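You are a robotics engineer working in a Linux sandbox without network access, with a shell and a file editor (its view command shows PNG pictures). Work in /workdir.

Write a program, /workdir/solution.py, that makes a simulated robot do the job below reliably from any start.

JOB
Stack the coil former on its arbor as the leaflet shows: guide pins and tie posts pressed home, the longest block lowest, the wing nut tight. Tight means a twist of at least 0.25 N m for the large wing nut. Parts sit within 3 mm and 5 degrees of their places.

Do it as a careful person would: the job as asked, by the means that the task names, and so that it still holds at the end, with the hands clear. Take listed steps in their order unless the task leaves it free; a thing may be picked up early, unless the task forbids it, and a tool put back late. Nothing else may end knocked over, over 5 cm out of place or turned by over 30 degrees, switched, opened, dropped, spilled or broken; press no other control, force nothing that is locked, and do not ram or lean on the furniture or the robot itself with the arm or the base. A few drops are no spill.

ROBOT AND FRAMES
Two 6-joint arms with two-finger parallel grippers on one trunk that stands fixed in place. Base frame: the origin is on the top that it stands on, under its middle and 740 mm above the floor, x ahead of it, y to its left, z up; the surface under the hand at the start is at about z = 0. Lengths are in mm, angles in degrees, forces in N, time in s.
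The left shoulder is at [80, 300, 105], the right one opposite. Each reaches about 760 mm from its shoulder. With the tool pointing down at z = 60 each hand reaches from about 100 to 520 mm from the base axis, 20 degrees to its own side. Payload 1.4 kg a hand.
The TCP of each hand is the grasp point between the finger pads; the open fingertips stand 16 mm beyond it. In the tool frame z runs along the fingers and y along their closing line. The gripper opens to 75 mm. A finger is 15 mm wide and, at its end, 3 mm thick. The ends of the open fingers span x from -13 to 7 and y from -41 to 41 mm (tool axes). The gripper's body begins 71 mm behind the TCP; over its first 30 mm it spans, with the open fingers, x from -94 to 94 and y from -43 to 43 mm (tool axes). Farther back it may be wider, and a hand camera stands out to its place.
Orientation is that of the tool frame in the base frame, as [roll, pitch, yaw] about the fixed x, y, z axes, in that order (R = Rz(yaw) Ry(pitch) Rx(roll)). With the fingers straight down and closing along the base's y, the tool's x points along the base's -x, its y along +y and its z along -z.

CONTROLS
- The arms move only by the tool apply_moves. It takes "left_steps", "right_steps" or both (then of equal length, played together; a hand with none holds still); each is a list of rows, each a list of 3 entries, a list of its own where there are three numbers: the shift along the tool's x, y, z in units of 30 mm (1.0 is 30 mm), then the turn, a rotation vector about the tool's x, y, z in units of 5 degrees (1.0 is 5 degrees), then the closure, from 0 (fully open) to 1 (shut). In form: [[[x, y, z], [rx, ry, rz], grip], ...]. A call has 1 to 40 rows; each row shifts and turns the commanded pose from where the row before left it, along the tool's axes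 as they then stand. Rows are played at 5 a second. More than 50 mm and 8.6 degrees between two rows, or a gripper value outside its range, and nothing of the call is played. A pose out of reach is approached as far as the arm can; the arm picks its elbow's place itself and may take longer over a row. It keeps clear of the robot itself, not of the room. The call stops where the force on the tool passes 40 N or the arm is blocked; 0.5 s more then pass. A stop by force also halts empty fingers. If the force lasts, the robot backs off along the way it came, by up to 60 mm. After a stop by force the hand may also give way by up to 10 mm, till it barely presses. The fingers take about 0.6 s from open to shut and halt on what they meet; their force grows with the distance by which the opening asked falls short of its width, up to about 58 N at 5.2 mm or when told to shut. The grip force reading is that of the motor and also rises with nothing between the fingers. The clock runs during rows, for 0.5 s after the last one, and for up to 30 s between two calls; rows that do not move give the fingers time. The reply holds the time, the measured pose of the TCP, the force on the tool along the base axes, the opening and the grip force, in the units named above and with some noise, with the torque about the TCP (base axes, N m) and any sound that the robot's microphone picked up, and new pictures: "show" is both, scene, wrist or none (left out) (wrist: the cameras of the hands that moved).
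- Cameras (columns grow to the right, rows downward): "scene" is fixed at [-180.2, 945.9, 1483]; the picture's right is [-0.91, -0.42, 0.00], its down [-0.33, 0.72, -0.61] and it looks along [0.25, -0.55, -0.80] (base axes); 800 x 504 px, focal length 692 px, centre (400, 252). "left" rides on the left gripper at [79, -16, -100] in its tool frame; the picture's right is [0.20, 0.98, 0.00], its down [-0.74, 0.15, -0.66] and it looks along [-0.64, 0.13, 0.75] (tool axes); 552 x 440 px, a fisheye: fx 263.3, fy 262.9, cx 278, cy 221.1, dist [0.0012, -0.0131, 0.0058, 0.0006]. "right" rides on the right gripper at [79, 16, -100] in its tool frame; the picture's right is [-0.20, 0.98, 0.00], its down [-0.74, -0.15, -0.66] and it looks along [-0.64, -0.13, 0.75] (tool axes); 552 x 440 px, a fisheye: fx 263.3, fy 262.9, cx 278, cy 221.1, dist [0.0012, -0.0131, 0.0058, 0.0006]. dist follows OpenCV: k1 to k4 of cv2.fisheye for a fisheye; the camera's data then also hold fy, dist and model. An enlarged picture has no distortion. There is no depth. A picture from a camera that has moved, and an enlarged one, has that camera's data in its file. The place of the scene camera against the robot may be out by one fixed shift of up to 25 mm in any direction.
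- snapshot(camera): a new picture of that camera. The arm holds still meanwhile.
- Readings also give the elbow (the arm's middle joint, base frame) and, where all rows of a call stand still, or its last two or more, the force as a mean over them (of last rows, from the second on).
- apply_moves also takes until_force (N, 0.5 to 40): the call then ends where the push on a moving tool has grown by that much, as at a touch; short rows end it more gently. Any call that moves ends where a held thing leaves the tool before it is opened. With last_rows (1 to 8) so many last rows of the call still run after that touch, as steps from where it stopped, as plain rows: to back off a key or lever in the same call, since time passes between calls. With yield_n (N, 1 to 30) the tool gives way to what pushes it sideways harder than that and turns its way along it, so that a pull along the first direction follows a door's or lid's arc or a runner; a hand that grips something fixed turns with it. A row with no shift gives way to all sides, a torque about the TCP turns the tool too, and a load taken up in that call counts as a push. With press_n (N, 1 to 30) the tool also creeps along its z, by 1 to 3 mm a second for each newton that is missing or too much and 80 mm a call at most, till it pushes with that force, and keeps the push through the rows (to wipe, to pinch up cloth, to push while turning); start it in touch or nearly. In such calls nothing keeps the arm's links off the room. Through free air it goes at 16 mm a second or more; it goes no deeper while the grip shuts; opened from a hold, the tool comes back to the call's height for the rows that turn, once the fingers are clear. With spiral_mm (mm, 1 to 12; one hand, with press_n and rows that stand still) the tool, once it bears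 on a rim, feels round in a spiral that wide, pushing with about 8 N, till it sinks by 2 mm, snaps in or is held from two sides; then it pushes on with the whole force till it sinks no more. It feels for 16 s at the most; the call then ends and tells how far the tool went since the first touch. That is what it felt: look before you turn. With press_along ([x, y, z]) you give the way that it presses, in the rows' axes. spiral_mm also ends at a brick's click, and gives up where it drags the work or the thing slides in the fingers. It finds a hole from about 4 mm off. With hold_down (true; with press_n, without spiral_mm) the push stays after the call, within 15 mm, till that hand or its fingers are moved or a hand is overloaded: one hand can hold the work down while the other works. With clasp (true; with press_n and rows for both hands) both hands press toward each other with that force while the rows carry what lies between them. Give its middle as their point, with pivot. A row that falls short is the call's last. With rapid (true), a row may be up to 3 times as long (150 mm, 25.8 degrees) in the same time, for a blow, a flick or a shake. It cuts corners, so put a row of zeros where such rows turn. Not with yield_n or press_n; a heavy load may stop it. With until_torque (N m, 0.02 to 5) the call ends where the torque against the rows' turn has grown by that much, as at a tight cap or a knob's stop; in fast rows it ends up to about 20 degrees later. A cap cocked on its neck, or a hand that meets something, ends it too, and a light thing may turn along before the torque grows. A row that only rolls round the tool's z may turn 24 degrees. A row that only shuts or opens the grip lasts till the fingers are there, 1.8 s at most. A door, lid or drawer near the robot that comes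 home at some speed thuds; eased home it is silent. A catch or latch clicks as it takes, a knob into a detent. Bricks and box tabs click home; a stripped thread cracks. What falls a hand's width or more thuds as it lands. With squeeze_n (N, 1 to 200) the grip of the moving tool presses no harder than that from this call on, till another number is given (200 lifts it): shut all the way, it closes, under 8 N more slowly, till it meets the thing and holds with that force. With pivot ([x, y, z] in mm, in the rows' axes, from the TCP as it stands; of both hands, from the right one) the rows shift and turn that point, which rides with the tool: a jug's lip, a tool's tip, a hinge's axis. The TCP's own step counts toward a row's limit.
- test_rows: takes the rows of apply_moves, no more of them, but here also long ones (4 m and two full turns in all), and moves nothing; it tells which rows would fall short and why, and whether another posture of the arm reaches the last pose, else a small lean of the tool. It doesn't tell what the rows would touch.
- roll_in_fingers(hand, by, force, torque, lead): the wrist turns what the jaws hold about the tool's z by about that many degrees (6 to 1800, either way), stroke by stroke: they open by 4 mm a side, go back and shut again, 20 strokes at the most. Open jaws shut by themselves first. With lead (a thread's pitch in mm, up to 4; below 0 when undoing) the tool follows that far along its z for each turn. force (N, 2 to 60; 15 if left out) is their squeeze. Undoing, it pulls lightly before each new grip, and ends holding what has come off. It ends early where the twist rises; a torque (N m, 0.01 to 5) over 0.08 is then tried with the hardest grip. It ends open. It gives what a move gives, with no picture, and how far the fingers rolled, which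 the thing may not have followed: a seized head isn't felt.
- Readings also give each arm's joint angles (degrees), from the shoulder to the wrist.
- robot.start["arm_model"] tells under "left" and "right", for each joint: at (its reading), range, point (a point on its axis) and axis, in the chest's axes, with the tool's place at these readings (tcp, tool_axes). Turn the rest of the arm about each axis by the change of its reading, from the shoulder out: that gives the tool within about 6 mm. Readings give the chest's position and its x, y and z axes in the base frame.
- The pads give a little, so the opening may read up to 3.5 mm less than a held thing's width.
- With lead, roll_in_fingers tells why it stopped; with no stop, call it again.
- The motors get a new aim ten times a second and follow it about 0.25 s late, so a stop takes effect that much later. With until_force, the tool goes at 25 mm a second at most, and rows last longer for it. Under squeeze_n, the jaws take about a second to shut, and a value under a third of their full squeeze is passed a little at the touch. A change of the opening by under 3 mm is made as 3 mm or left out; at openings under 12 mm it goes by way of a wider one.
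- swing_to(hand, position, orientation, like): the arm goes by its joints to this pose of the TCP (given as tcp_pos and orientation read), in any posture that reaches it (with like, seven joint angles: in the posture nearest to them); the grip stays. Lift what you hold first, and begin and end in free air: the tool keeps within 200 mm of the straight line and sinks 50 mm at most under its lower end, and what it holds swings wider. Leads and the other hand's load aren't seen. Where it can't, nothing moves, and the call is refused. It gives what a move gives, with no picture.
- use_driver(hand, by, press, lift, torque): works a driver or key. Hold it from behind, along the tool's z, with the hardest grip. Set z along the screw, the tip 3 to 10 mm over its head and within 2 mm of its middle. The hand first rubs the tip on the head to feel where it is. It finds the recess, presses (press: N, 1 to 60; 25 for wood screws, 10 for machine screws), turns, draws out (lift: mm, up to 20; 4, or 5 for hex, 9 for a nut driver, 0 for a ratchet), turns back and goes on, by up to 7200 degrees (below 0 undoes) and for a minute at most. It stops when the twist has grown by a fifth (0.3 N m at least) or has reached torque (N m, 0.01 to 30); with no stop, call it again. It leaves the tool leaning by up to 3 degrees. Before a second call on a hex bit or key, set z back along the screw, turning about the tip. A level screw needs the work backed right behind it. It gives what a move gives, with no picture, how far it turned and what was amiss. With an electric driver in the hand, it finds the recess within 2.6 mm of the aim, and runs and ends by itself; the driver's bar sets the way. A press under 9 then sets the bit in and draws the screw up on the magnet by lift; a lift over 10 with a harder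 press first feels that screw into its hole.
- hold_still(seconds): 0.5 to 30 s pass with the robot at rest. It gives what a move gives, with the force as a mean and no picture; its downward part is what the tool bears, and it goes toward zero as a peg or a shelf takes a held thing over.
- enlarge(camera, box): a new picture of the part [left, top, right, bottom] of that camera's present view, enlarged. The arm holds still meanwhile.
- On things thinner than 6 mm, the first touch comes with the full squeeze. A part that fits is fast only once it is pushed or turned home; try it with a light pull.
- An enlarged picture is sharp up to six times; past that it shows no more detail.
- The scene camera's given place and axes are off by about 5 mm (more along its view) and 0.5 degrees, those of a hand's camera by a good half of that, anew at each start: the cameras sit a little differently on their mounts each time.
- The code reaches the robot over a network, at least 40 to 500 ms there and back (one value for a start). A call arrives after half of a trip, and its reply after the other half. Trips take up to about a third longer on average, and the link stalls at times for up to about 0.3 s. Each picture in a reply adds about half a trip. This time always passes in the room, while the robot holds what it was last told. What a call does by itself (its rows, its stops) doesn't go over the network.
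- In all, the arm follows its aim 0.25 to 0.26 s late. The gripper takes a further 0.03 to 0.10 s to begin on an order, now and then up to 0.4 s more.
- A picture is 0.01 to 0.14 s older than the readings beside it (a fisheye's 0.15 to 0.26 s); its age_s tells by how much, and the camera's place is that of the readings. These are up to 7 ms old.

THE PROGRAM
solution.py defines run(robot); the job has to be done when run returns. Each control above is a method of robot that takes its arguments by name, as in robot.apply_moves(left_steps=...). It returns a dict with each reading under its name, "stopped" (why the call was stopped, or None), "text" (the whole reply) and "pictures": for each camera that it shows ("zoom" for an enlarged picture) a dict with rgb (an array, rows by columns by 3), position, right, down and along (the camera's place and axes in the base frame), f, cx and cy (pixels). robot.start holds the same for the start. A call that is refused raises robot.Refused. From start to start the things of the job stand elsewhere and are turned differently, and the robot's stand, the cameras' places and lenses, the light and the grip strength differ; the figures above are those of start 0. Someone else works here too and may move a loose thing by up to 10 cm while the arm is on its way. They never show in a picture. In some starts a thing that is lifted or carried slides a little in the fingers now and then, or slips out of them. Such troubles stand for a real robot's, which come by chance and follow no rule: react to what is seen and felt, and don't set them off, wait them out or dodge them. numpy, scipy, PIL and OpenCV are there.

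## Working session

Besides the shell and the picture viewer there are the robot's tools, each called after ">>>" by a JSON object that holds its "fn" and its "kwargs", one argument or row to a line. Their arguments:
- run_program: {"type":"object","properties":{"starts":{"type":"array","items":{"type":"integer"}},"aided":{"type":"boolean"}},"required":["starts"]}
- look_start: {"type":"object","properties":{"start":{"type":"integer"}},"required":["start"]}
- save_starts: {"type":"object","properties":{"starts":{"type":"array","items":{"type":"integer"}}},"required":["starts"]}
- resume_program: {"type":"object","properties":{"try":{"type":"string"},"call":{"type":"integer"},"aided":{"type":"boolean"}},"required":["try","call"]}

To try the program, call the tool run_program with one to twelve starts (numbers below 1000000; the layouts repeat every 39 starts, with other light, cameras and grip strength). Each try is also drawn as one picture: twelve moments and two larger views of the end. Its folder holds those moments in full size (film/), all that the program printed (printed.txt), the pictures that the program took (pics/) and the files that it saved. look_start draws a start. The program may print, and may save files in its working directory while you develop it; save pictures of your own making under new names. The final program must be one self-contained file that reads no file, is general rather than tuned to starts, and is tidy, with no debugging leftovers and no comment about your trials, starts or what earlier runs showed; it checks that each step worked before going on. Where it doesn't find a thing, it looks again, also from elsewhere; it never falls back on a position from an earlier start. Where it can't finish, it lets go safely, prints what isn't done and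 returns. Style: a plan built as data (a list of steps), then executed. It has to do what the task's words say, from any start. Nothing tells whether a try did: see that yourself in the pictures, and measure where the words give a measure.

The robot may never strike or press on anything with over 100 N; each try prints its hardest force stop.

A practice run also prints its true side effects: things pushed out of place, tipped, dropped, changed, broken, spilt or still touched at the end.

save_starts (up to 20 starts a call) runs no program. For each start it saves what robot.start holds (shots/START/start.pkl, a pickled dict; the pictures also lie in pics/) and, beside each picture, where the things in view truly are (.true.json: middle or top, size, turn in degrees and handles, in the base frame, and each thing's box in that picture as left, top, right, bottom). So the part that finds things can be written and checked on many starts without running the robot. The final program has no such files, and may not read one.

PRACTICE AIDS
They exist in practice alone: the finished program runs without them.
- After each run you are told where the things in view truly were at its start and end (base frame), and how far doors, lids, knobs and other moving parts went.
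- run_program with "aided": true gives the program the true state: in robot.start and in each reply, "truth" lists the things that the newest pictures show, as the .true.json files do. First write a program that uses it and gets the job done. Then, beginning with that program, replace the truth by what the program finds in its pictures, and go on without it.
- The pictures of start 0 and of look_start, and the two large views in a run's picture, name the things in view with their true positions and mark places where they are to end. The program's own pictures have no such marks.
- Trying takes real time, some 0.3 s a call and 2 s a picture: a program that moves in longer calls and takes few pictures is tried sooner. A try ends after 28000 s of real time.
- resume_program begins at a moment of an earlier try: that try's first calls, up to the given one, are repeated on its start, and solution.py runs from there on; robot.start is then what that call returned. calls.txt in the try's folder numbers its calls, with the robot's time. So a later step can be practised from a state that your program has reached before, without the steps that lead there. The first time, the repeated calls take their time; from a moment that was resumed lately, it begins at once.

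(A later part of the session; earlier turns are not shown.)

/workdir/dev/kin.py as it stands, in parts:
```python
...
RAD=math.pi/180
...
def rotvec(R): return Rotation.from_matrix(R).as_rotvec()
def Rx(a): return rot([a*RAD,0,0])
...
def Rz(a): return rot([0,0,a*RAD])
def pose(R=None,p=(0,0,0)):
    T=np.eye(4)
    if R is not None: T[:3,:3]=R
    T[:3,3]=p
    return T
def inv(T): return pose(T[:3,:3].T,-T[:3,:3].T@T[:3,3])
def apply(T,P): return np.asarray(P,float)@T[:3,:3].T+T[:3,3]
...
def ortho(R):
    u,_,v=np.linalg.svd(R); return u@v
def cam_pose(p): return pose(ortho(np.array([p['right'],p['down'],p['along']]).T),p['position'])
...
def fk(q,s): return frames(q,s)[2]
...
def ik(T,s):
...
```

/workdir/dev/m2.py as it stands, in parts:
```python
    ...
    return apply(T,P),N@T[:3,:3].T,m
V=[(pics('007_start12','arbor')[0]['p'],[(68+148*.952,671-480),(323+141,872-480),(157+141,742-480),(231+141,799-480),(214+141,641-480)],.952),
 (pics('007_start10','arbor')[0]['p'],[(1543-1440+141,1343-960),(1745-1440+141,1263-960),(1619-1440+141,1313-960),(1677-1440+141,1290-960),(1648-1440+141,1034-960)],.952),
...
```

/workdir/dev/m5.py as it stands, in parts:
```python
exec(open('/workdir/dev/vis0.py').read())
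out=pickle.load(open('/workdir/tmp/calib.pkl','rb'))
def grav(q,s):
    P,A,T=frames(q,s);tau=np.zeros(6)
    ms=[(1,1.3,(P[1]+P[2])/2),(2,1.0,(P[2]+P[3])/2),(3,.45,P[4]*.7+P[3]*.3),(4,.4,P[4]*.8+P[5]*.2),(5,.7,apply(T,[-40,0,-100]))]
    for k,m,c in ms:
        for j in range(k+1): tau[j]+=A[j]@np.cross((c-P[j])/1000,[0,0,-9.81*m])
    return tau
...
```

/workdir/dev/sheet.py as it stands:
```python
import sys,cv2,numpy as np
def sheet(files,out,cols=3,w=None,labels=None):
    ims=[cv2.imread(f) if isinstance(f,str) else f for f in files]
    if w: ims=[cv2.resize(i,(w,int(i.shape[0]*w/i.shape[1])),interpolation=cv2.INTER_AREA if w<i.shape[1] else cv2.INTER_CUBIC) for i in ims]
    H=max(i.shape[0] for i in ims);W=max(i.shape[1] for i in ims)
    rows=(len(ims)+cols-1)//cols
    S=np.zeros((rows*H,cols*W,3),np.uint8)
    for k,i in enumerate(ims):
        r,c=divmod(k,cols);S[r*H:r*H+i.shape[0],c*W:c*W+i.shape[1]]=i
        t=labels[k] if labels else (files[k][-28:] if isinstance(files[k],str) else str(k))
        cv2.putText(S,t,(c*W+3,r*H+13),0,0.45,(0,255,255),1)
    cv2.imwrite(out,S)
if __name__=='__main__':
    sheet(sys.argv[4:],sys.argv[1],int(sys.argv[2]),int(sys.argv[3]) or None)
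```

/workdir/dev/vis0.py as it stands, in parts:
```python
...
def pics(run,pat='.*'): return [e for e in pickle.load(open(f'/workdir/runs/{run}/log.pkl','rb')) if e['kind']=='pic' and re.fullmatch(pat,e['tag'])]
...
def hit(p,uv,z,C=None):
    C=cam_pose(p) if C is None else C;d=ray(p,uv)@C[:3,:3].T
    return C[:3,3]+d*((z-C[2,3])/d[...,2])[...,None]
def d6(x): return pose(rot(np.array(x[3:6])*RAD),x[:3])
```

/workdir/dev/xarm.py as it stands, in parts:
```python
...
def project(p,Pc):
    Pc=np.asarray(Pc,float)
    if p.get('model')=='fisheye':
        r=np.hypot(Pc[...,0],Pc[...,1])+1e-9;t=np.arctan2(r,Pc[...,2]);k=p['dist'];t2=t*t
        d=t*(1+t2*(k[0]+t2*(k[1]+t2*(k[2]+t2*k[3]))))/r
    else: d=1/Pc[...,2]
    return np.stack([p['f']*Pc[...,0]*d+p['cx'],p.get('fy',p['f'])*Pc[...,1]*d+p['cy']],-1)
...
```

View /workdir/tmp/s.png

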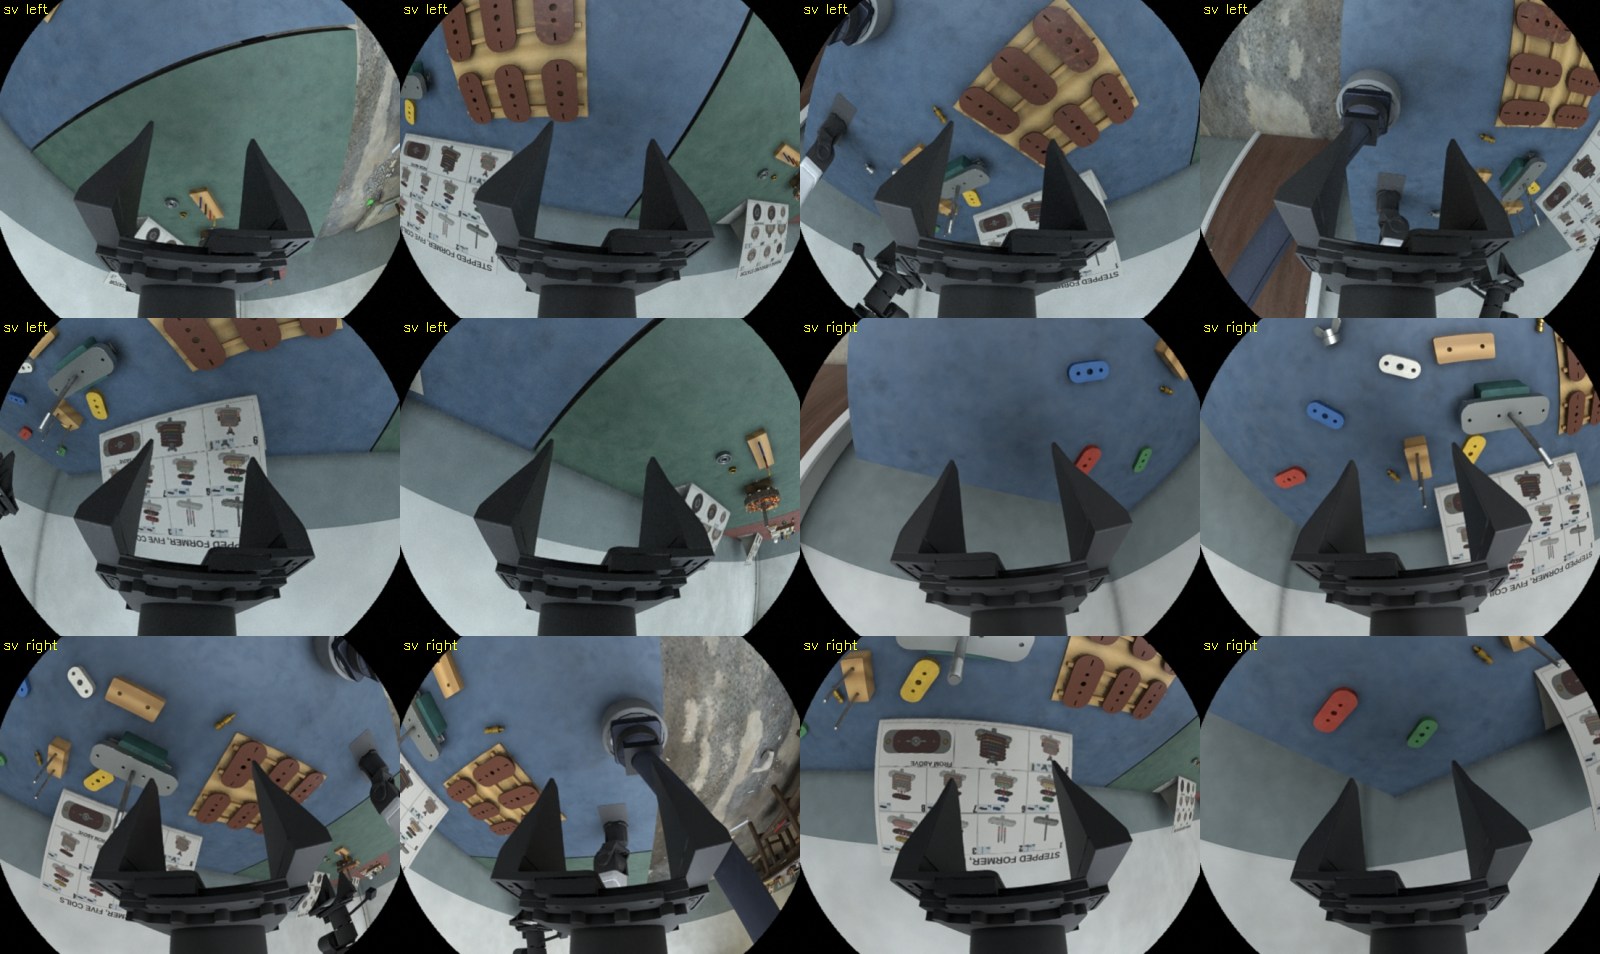

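```bash
cd /workdir
cat > dev/m6.py <<'E'
exec(open('/workdir/dev/vis0.py').read())
out=pickle.load(open('/workdir/tmp/calib.pkl','rb'))
src=open('/workdir/dev/m5.py').read();exec(src[src.index('def grav'):src.index('for st')])
K=np.array([80,80,80,10,10,10.])
for st,res in out.items():
    res=[r for r in res if r['n']>200]
    M=pose(ortho(sum((inv(r['T'])@r['C'])[:3,:3] for r in res)),np.mean([(inv(r['T'])@r['C'])[:3,3] for r in res],0))
    Q=np.array([ik(r['C']@inv(M),1) for r in res]);QC=np.array([ik(r['cmd'],1) for r in res]);G=np.array([grav(q,1) for q in Q])
    for name,S in (('spring',np.clip((QC-Q)/np.array([.25,.5,.5,.4,.4,.35]),-1,1)),('tot.05',np.tanh((K*(QC-Q)*RAD-G)/.05)),('tot.15',np.tanh((K*(QC-Q)*RAD-G)/.15)),('tot.3',np.tanh((K*(QC-Q)*RAD-G)/.3))):
        def f(x,full=False):
            e=[]
            for q,g,s,r in zip(Q,G,S,res):
                C=fk(q+x[:6]+x[6:12]*g+x[12:18]*s,1)@M@d6(x[18:24]);Ct=pose(Rz(x[26]),[x[24],x[25],0])@r['Ct']
                D=inv(M)[:3,3];e.append(np.r_[apply(C,D)-apply(Ct,D),rotvec(C[:3,:3]@Ct[:3,:3].T)/RAD*3])
            if full: return np.array(e)
            return np.r_[np.ravel(e)/.4,x[:6]/3,x[6:12]/2,x[12:18]/.5,x[18:21]/3,x[21:24]/.4,x[24:27]/[10,10,.2]]
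        o=least_squares(f,np.zeros(27),max_nfev=5);e=f(o.x,True);x=o.x
        print(st,name,'rms',e.std(0),'grav',x[7:12],'back',x[12:18])
E
python3 dev/m6.py; cat > dev/m7.py <<'E'
exec(open('/workdir/dev/vis0.py').read())
def ortho_view(p,T,w,h,sc):
    U,V=np.meshgrid(np.arange(-w,w,1/sc),np.arange(-h,h,1/sc));P=np.stack([U,-V,0*U],-1)
    uv=project(p,apply(inv(cam_pose(p))@T,P)).astype(np.float32);im=cv2.remap(p['rgb'][:,:,::-1],uv[...,0],uv[...,1],cv2.INTER_CUBIC)
    for u in range(-w,w,5):
        im[::3 if u%10==0 else 9,int((u+w)*sc)]=(0,0,255) if u==0 else (0,255,255)
        if u%10==0: cv2.putText(im,str(u),(int((u+w)*sc),im.shape[0]-4),0,.35,(255,255,255))
    for v in range(-h,h,5):
        im[int((v+h)*sc),::3 if v%10==0 else 9]=(0,0,255) if v==0 else (0,255,255)
        if v%10==0: cv2.putText(im,str(-v),(0,int((v+h)*sc)),0,.35,(255,255,255))
    return im
E=pics('007_start12');ims=[]
p=[e for e in E if 'nut' in e['tag']][0]['p'];c=hit(p,np.array([(1633-1440)/.952+148,240/.952]),8)
ims.append(ortho_view(p,pose(Rz(-37+180)@Rx(-13),c),30,30,10))
for e,uv,yaw in zip([e for e in E if 'post' in e['tag']],((670-480,241),(1146-960,235)),(-138,-92)):
    p=e['p'];c=hit(p,np.array([uv[0]/.952+148,uv[1]/.952]),6.5);ims.append(ortho_view(p,pose(Rz(yaw),c),30,30,10))
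sheet(ims,'/workdir/tmp/s.png',3)
E
python3 dev/m7.py
```

```text
8 spring rms [0.22 0.41 0.34 0.21 0.26 0.25] grav [ 0.07 -0.01  0.03  0.18  0.44] back [-0.15 -0.04 -0.01 -0.03 -0.1  -0.07]
8 tot.05 rms [0.24 0.43 0.36 0.23 0.31 0.29] grav [0.07 0.12 0.02 0.09 0.49] back [-0.13  0.09  0.07  0.02 -0.1  -0.06]
8 tot.15 rms [0.24 0.4  0.36 0.23 0.3  0.26] grav [ 0.07  0.12 -0.03 -0.24  0.44] back [-0.14  0.09  0.07 -0.03 -0.16 -0.09]
8 tot.3 rms [0.24 0.39 0.36 0.23 0.29 0.24] grav [ 0.07  0.12 -0.09 -0.54  0.41] back [-0.16  0.08  0.07 -0.07 -0.28 -0.17]
47 spring rms [0.29 0.37 0.33 0.27 0.31 0.22] grav [0.08 0.04 0.13 0.34 0.23] back [-0.16 -0.03 -0.03 -0.04 -0.1  -0.09]
47 tot.05 rms [0.31 0.39 0.33 0.28 0.32 0.23] grav [ 0.08  0.06  0.13 -0.01  0.21] back [-0.16  0.16  0.02 -0.   -0.13 -0.09]
47 tot.15 rms [0.31 0.38 0.33 0.28 0.32 0.21] grav [ 0.08  0.06  0.11 -0.21  0.21] back [-0.16  0.16  0.02 -0.01 -0.18 -0.13]
47 tot.3 rms [0.32 0.38 0.33 0.28 0.32 0.2 ] grav [ 0.08  0.06  0.06 -0.41  0.21] back [-0.18  0.16  0.03 -0.05 -0.28 -0.23]
7 spring rms [0.3  0.27 0.2  0.25 0.23 0.17] grav [ 0.01 -0.02  0.59  0.51  0.74] back [-0.18 -0.04 -0.03 -0.04 -0.08 -0.07]
7 tot.05 rms [0.32 0.28 0.25 0.24 0.21 0.17] grav [ 0.   -0.09  0.39  0.2   0.7 ] back [-0.16 -0.   -0.   -0.08 -0.1  -0.07]
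7 tot.15 rms [0.31 0.27 0.25 0.24 0.2  0.17] grav [ 0.   -0.1   0.24 -0.09  0.63] back [-0.17 -0.   -0.   -0.14 -0.17 -0.12]
7 tot.3 rms [0.31 0.27 0.25 0.25 0.2  0.16] grav [ 0.   -0.1   0.2  -0.26  0.54] back [-0.19 -0.   -0.   -0.19 -0.27 -0.23]
22 spring rms [0.34 0.33 0.27 0.33 0.29 0.16] grav [0.01 0.02 0.48 0.02 0.46] back [-0.18 -0.04 -0.04 -0.04 -0.11 -0.05]
22 tot.05 rms [0.31 0.34 0.27 0.35 0.28 0.18] grav [ 0.    0.05  0.06 -0.19  0.39] back [-0.17 -0.    0.02 -0.15 -0.12 -0.06]
22 tot.15 rms [0.33 0.33 0.27 0.35 0.27 0.17] grav [ 0.    0.04  0.05 -0.52  0.28] back [-0.18 -0.    0.01 -0.16 -0.19 -0.1 ]
22 tot.3 rms [0.34 0.34 0.27 0.35 0.28 0.16] grav [ 0.    0.03  0.09 -0.87  0.29] back [-0.19 -0.    0.01 -0.17 -0.34 -0.18]
```

View /workdir/tmp/s.png

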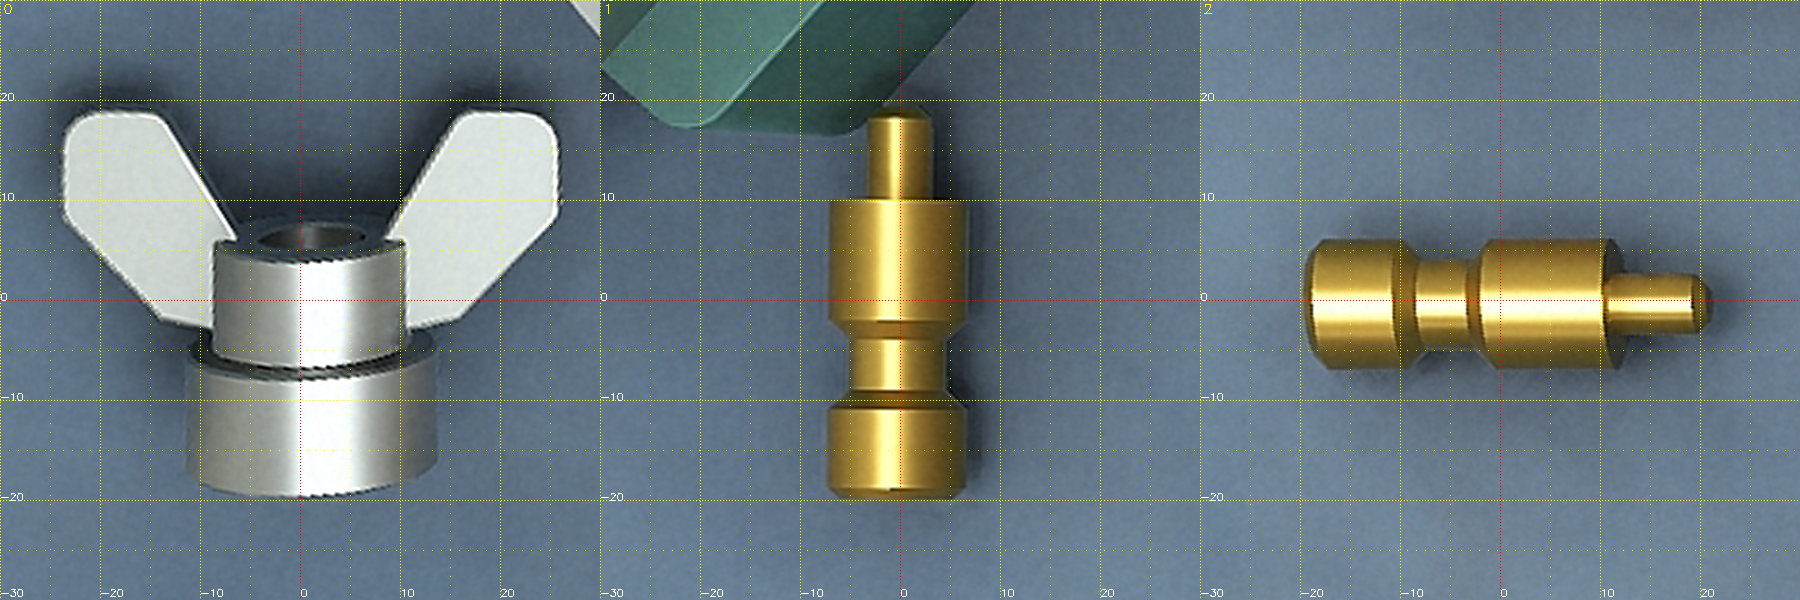

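```bash
cd /workdir && ls && ls dev runs && cat dev/kin.py
```

```text
dev
pics
runs
shots
solution.py
start0
tmp
dev:
e1.py
e2.py
e3.py
e4.py
grid.py
kin.py
m1.py
m2.py
m3.py
m4.py
m5.py
m6.py
m7.py
sheet.py
show.py
vis0.py
xarm.py

runs:
002_start1
004_start12
005_start12
006_start12
006_start51
006_start90
007_start10
007_start12
007_start22
007_start47
007_start7
007_start8
008_start12
009_start24
009_start3
import numpy as np, cv2, math, time
from scipy.spatial.transform import Rotation
RAD=math.pi/180
def rot(v): return cv2.Rodrigues(np.asarray(v,float))[0]
def rotvec(R): return Rotation.from_matrix(R).as_rotvec()
def Rx(a): return rot([a*RAD,0,0])
def Ry(a): return rot([0,a*RAD,0])
def Rz(a): return rot([0,0,a*RAD])
def pose(R=None,p=(0,0,0)):
    T=np.eye(4)
    if R is not None: T[:3,:3]=R
    T[:3,3]=p
    return T
def inv(T): return pose(T[:3,:3].T,-T[:3,:3].T@T[:3,3])
def apply(T,P): return np.asarray(P,float)@T[:3,:3].T+T[:3,3]
def unit(v):
    v=np.asarray(v,float); return v/np.linalg.norm(v)
def rpy(o): return Rz(o[2])@Ry(o[1])@Rx(o[0])
def to_rpy(R): return Rotation.from_matrix(R).as_euler('xyz',degrees=True)
def ortho(R):
    u,_,v=np.linalg.svd(R); return u@v
def cam_pose(p): return pose(ortho(np.array([p['right'],p['down'],p['along']]).T),p['position'])
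L1,L2,L3,O3,L4,L5,ZS=20.,264.,245.,60.,74.,165.7,105.
LO=np.array([-148,-88,2,-88,2,-118.]);HI=np.array([173,118,175,88,178,118.])
def frames(q,s):
    """s=+1 left, -1 right. returns joint points, axes, tool pose"""
    R1=Rz(-s*q[0]); p1=np.array([60,300*s,ZS]); p2=p1+R1@[L1,0,0]
    R2=R1@Ry(q[1]); p3=p2+R2@[0,0,L2]
    R3=R2@Ry(q[2]); p4=p3+R3@[-O3,0,L3]
    R4=R3@Ry(q[3]); p5=p4+R4@[0,0,L4]
    R5=R4@Rx(-s*(q[4]-90)); pt=p5+R5@[0,0,L5]
    R6=R5@Rz(-s*q[5]); p6=pt; pt=pt+44*R6[:,0]
    y=R1[:,1]
    return np.array([p1,p2,p3,p4,p5,p6]),np.array([[0,0,-s],y,y,y,-s*R4[:,0],-s*R5[:,2]]),pose(R6,pt)
def fk(q,s): return frames(q,s)[2]
def jac(q,s,at=None):
    P,A,T=frames(q,s); at=T[:3,3] if at is None else at
    return np.vstack([np.cross(A,at-P).T*RAD,A.T])
def ik(T,s):
    z=T[:3,2]; w=T[:3,3]-L5*z-44*T[:3,0]-[60,300*s,ZS]
    a=math.atan2(w[1],w[0]); R1=Rz(a/RAD); zl=R1.T@z
    q5=90+s*math.asin(max(-1,min(1,zl[1])))/RAD
    t=math.atan2(zl[0],zl[2])%(2*math.pi)
    r=math.hypot(w[0],w[1])-L1-L4*math.sin(t); h=w[2]-L4*math.cos(t)
    F=math.hypot(L3,O3); c=(r*r+h*h-L2*L2-F*F)/(2*L2*F)
    if abs(c)>1: return None
    e=math.acos(c); q2=(math.atan2(r,h)-math.atan2(F*math.sin(e),L2+F*c))/RAD
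    q3=(e+math.atan2(O3,L3))/RAD; q4=(t/RAD-q2-q3+180)%360-180
    R5=R1@Ry(t/RAD)@Rx(-s*(q5-90)); x=R5.T@T[:3,0]
    return np.array([-s*a/RAD,q2,q3,q4,q5,-s*math.atan2(x[1],x[0])/RAD])
def margin(q): return -99 if q is None else float(min((q-LO).min(),(HI-q).min()))
def tool(p,heading,lean=0,side=0):
    """heading: direction in which the camera looks (tool -x); lean>0: fingers point ahead"""
    return pose(Rz(heading)@Ry(180-lean)@Rx(side),p)
```

```bash
cd /workdir && cat dev/xarm.py && cat dev/vis0.py && cat dev/sheet.py dev/show.py
```

```text
import pickle
np.set_printoptions(precision=2,suppress=True,linewidth=200)
LOG=[]
class Arm:
    def __init__(s,robot,h):
        s.robot=robot;s.h=h;s.s=1 if h=='left' else -1;s.g=0.
        s.take(robot.start); s.cmd=s.T.copy()
    def take(s,r):
        s.r=r;s.T=pose(rpy(r[s.h+'_orientation']),r[s.h+'_tcp_pos']);s.q=ik(s.T,s.s)
        if s.q is None: s.q=np.delete(r[s.h+'_joint angles'],2)
    def play(s,Ts,tag='',gs=None,**k):
        for i in range(0,len(Ts),40):
            rows=[];c=s.cmd
            for j,T in enumerate(Ts[i:i+40]):
                D=inv(c)@T;c=T
                rows.append([(D[:3,3]/30).tolist(),(rotvec(D[:3,:3])/RAD/5).tolist(),s.g if gs is None else gs[i+j]])
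            k.setdefault('show','none')
            r=s.robot.apply_moves(**{s.h+'_steps':rows},**k);s.cmd=c;s.take(r)
            s.log(tag)
            if r['stopped']: print('STOP',tag,r['stopped']);break
        return r
    def log(s,tag):
        LOG.append(dict(kind='move',tag=tag,h=s.h,cmd=s.cmd.copy(),r={k:v for k,v in s.r.items() if k not in('pictures','arm_model')}))
    def goq(s,q,tag='',mm=35,deg=7,still=0,**k):
        q0=ik(s.cmd,s.s);n=1
        while True:
            Ts=[fk(q0+(q-q0)*(i+1)/n,s.s) for i in range(n)]
            Ds=[inv(a)@b for a,b in zip([s.cmd]+Ts,Ts)]
            if max(max(np.linalg.norm(D[:3,3])/mm,np.linalg.norm(rotvec(D[:3,:3]))/RAD/deg) for D in Ds)<=1:break
            n+=1
        return s.play(Ts+[Ts[-1]]*still,tag,**k)
    def go(s,T,tag='',**k):
        q=ik(T,s.s)
        if margin(q)<1.5: print('unreachable',tag,q);return None
        return s.goq(q,tag,**k)
    def line(s,T,tag='',mm=20,deg=5,still=0,**k):
        D=inv(s.cmd)@T;w=rotvec(D[:3,:3]);n=max(1,math.ceil(max(np.linalg.norm(D[:3,3])/mm,np.linalg.norm(w)/RAD/deg)))
        return s.play([s.cmd@pose(rot(w*(i+1)/n),D[:3,3]*(i+1)/n) for i in range(n)]+[T]*still,tag,**k)
    def swing(s,T):
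        r=s.robot.swing_to(hand=s.h,position=T[:3,3].tolist(),orientation=to_rpy(T[:3,:3]).tolist());s.cmd=T.copy();s.take(r);s.log('swing');return r
    def pic(s,tag,box=None,cam=None):
        cam=cam or s.h
        r=s.robot.snapshot(camera=cam) if box is None else s.robot.enlarge(camera=cam,box=box)
        p=r['pictures'][cam if box is None else 'zoom']
        LOG.append(dict(kind='pic',tag=tag,h=cam,box=box,p=p,truth=r.get('truth'),cmd=s.cmd.copy(),T=s.T.copy()))
        return p
def dump(): pickle.dump(LOG,open('log.pkl','wb'))
def project(p,Pc):
    Pc=np.asarray(Pc,float)
    if p.get('model')=='fisheye':
        r=np.hypot(Pc[...,0],Pc[...,1])+1e-9;t=np.arctan2(r,Pc[...,2]);k=p['dist'];t2=t*t
        d=t*(1+t2*(k[0]+t2*(k[1]+t2*(k[2]+t2*k[3]))))/r
    else: d=1/Pc[...,2]
    return np.stack([p['f']*Pc[...,0]*d+p['cx'],p.get('fy',p['f'])*Pc[...,1]*d+p['cy']],-1)
def scenezoom(arm,tag,P,half=45):
    p=arm.robot.start['pictures']['scene'];u,v=project(p,apply(inv(cam_pose(p)),P))
    hw=half*1.587;u=min(max(u,hw),800-hw);v=min(max(v,half),504-half)
    return arm.pic(tag,[int(u-hw),int(v-half),int(u+hw),int(v+half)],'scene')
import sys,pickle,re
sys.path.insert(0,'/workdir/dev')
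from kin import *
from sheet import sheet
exec(open('/workdir/dev/xarm.py').read())
from scipy.optimize import least_squares
def pics(run,pat='.*'): return [e for e in pickle.load(open(f'/workdir/runs/{run}/log.pkl','rb')) if e['kind']=='pic' and re.fullmatch(pat,e['tag'])]
def ring(x,y,z,r,n=20):
    a=np.arange(n)*2*np.pi/n;N=np.c_[np.cos(a),np.sin(a),0*a]
    return N*r+[x,y,z],N
def outline(L,W,r,z,n=8):
    P=[];N=[];t=(np.arange(n)+.5)/n
    for k,(sx,sy) in enumerate(((1,1),(-1,1),(-1,-1),(1,-1))):
        a=(k+t)*np.pi/2;d=np.c_[np.cos(a),np.sin(a),0*a];P.append(d*r+[sx*(L/2-r),sy*(W/2-r),z]);N.append(d)
    t=(np.arange(2*n)+.5)/n-1
    for s in (1,-1):
        P.append(np.c_[t*(L/2-r),0*t+s*W/2,0*t+z]);N.append(np.tile([0,s,0.],(len(t),1)))
        P.append(np.c_[0*t[::4]+s*L/2,t[::4]*(W/2-r),0*t[::4]+z]);N.append(np.tile([s,0,0.],(len(t[::4]),1)))
    return np.vstack(P),np.vstack(N)
def tang(N): return np.c_[-N[:,1],N[:,0],0*N[:,0]]
def find(p,uv,n,s):
    im=p.setdefault('fl',cv2.GaussianBlur(p['rgb'].astype(np.float32),(0,0),.7))
    t=np.arange(-s-1,s+1.01,.5);tn=np.c_[-n[:,1],n[:,0]]
    prof=0
    for k in(-1,0,1):
        g=(uv[:,None]+t[None,:,None]*n[:,None]+k*tn[:,None]).astype(np.float32)
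        prof=prof+cv2.remap(im,g[...,0],g[...,1],cv2.INTER_LINEAR,borderMode=cv2.BORDER_REPLICATE)/3
    G=np.linalg.norm(prof[:,2:]-prof[:,:-2],axis=2);t=t[1:-1]
    pk=(G[:,1:-1]>=G[:,2:])&(G[:,1:-1]>G[:,:-2])
    sc=pk*np.minimum(G[:,1:-1],25+.1*G[:,1:-1])*np.exp(-.5*(t[1:-1]/(.8*s))**2);i=sc.argmax(1)+1;r=np.arange(len(uv))
    a,b,c=G[r,i-1],G[r,i],G[r,i+1];off=t[i]+.25*(a-c)/np.minimum(a-2*b+c,-1e-6)
    H,W=im.shape[:2]
    ok=(sc.max(1)>3)&(uv[:,0]>3)&(uv[:,0]<W-4)&(uv[:,1]>3)&(uv[:,1]<H-4)
    return off,ok
def fit(fun,x0,ps,search=(8,5,3,2,2),prior=None):
    """fun(x)-> list of (Pcam,Tcam,mask) per picture"""
    x=np.array(x0,float)
    for s in search:
        D=[]
        for p,(P,Tn,m) in zip(ps,fun(x)):
            uv=project(p,P);d=project(p,P+.1*Tn)-uv;d/=np.linalg.norm(d,axis=1)[:,None]+1e-12;n=np.c_[d[:,1],-d[:,0]]
            off,ok=find(p,uv,n,s);ok&=m;D.append((uv+off[:,None]*n,n,ok))
        def res(x):
            r=[((project(p,P)-e)*n).sum(1)[ok] for p,(P,_,_),(e,n,ok) in zip(ps,fun(x),D)]
            return np.concatenate(r+([prior(x)] if prior else []))
        o=least_squares(res,x,loss='cauchy',f_scale=max(.3,s/6),x_scale='jac',max_nfev=15);x=o.x
    return x,np.median(np.abs(o.fun)),len(o.fun)
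def draw(p,P,m=None,k=2):
    im=cv2.resize(p['rgb'][:,:,::-1],None,fx=k,fy=k,interpolation=cv2.INTER_CUBIC)
    uv=project(p,P if m is None else P[m])
    for u in (uv+.5)*k-.5:
        if abs(u).max()<5000: cv2.circle(im,(int(u[0]*16),int(u[1]*16)),16,(255,0,255),-1,cv2.LINE_AA,4)
    return im
def ray(p,uv):
    uv=np.asarray(uv,float);x=(uv[...,0]-p['cx'])/p['f'];y=(uv[...,1]-p['cy'])/p.get('fy',p['f'])
    if p.get('model')!='fisheye': return np.stack([x,y,1+0*x],-1)
    d=np.hypot(x,y)+1e-9;t=d.copy();k=p['dist']
    for _ in range(5): t2=t*t;t=d/(1+t2*(k[0]+t2*(k[1]+t2*(k[2]+t2*k[3]))))
    return np.stack([x/d*np.sin(t),y/d*np.sin(t),np.cos(t)],-1)
def hit(p,uv,z,C=None):
    C=cam_pose(p) if C is None else C;d=ray(p,uv)@C[:3,:3].T
    return C[:3,3]+d*((z-C[2,3])/d[...,2])[...,None]
def d6(x): return pose(rot(np.array(x[3:6])*RAD),x[:3])
import sys,cv2,numpy as np
def sheet(files,out,cols=3,w=None,labels=None):
    ims=[cv2.imread(f) if isinstance(f,str) else f for f in files]
    if w: ims=[cv2.resize(i,(w,int(i.shape[0]*w/i.shape[1])),interpolation=cv2.INTER_AREA if w<i.shape[1] else cv2.INTER_CUBIC) for i in ims]
    H=max(i.shape[0] for i in ims);W=max(i.shape[1] for i in ims)
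    rows=(len(ims)+cols-1)//cols
    S=np.zeros((rows*H,cols*W,3),np.uint8)
    for k,i in enumerate(ims):
        r,c=divmod(k,cols);S[r*H:r*H+i.shape[0],c*W:c*W+i.shape[1]]=i
        t=labels[k] if labels else (files[k][-28:] if isinstance(files[k],str) else str(k))
        cv2.putText(S,t,(c*W+3,r*H+13),0,0.45,(0,255,255),1)
    cv2.imwrite(out,S)
if __name__=='__main__':
    sheet(sys.argv[4:],sys.argv[1],int(sys.argv[2]),int(sys.argv[3]) or None)
import sys,pickle,cv2,re
sys.path.insert(0,'/workdir/dev')
from sheet import sheet
run,pat,cols,w=sys.argv[1],sys.argv[2],int(sys.argv[3]),int(sys.argv[4])
L=[e for e in pickle.load(open(run+'/log.pkl','rb')) if e['kind']=='pic' and re.fullmatch(pat,e['tag'])]
sheet([e['p']['rgb'][:,:,::-1].copy() for e in L],'/workdir/tmp/s.png',cols,w or None,[e['tag']+' '+e['h'] for e in L])
```

View /workdir/start0/pics/000_scene.png

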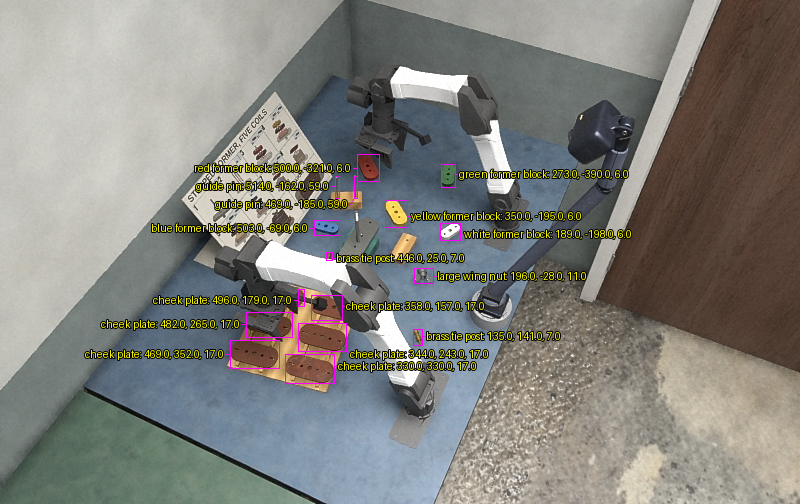

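```bash
cd /workdir && python3 - <<'E'
import sys;sys.path.insert(0,'dev')
from vis0 import *
for run in ['009_start3','009_start24','007_start10','006_start12']:
    P=pics(run)
    print(run,[(e['tag'],e['h'][0]) for e in P])
E
python3 dev/show.py runs/009_start3 'sv.*' 4 400
```

```text
009_start3 [('sv', 'l'), ('sv', 'l'), ('sv', 'l'), ('sv', 'l'), ('sv', 'l'), ('sv', 'l'), ('sv', 'r'), ('sv', 'r'), ('sv', 'r'), ('sv', 'r'), ('sv', 'r'), ('sv', 'r')]
009_start24 [('sv', 'l'), ('sv', 'l'), ('sv', 'l'), ('sv', 'l'), ('sv', 'l'), ('sv', 'l'), ('sv', 'r'), ('sv', 'r'), ('sv', 'r'), ('sv', 'r'), ('sv', 'r'), ('sv', 'r')]
007_start10 [('guide pin', 's'), ('guide pin', 's'), ('brass tie post', 's'), ('brass tie post', 's'), ('large wing nut', 's'), ('arbor', 's'), ('grip_y-1_0', 's'), ('grip_x1_0', 's'), ('grip_x-1_0', 's'), ('grip_y-1_1', 's'), ('grip_x1_1', 's'), ('grip_x-1_1', 's')]
006_start12 [('grip', 'r'), ('gripside', 's'), ('v0', 'l'), ('z0', 'l'), ('v1', 'l'), ('z1', 'l'), ('v2', 'l'), ('z2', 'l'), ('v3', 'l'), ('z3', 'l'), ('v4', 'l'), ('z4', 'l'), ('v5', 'l'), ('z5', 'l'), ('v6', 'r'), ('z6', 'r'), ('v7', 'r'), ('z7', 'r'), ('v8', 'r'), ('z8', 'r'), ('v9', 'r'), ('z9', 'r'), ('v10', 'r'), ('z10', 'r')]
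```

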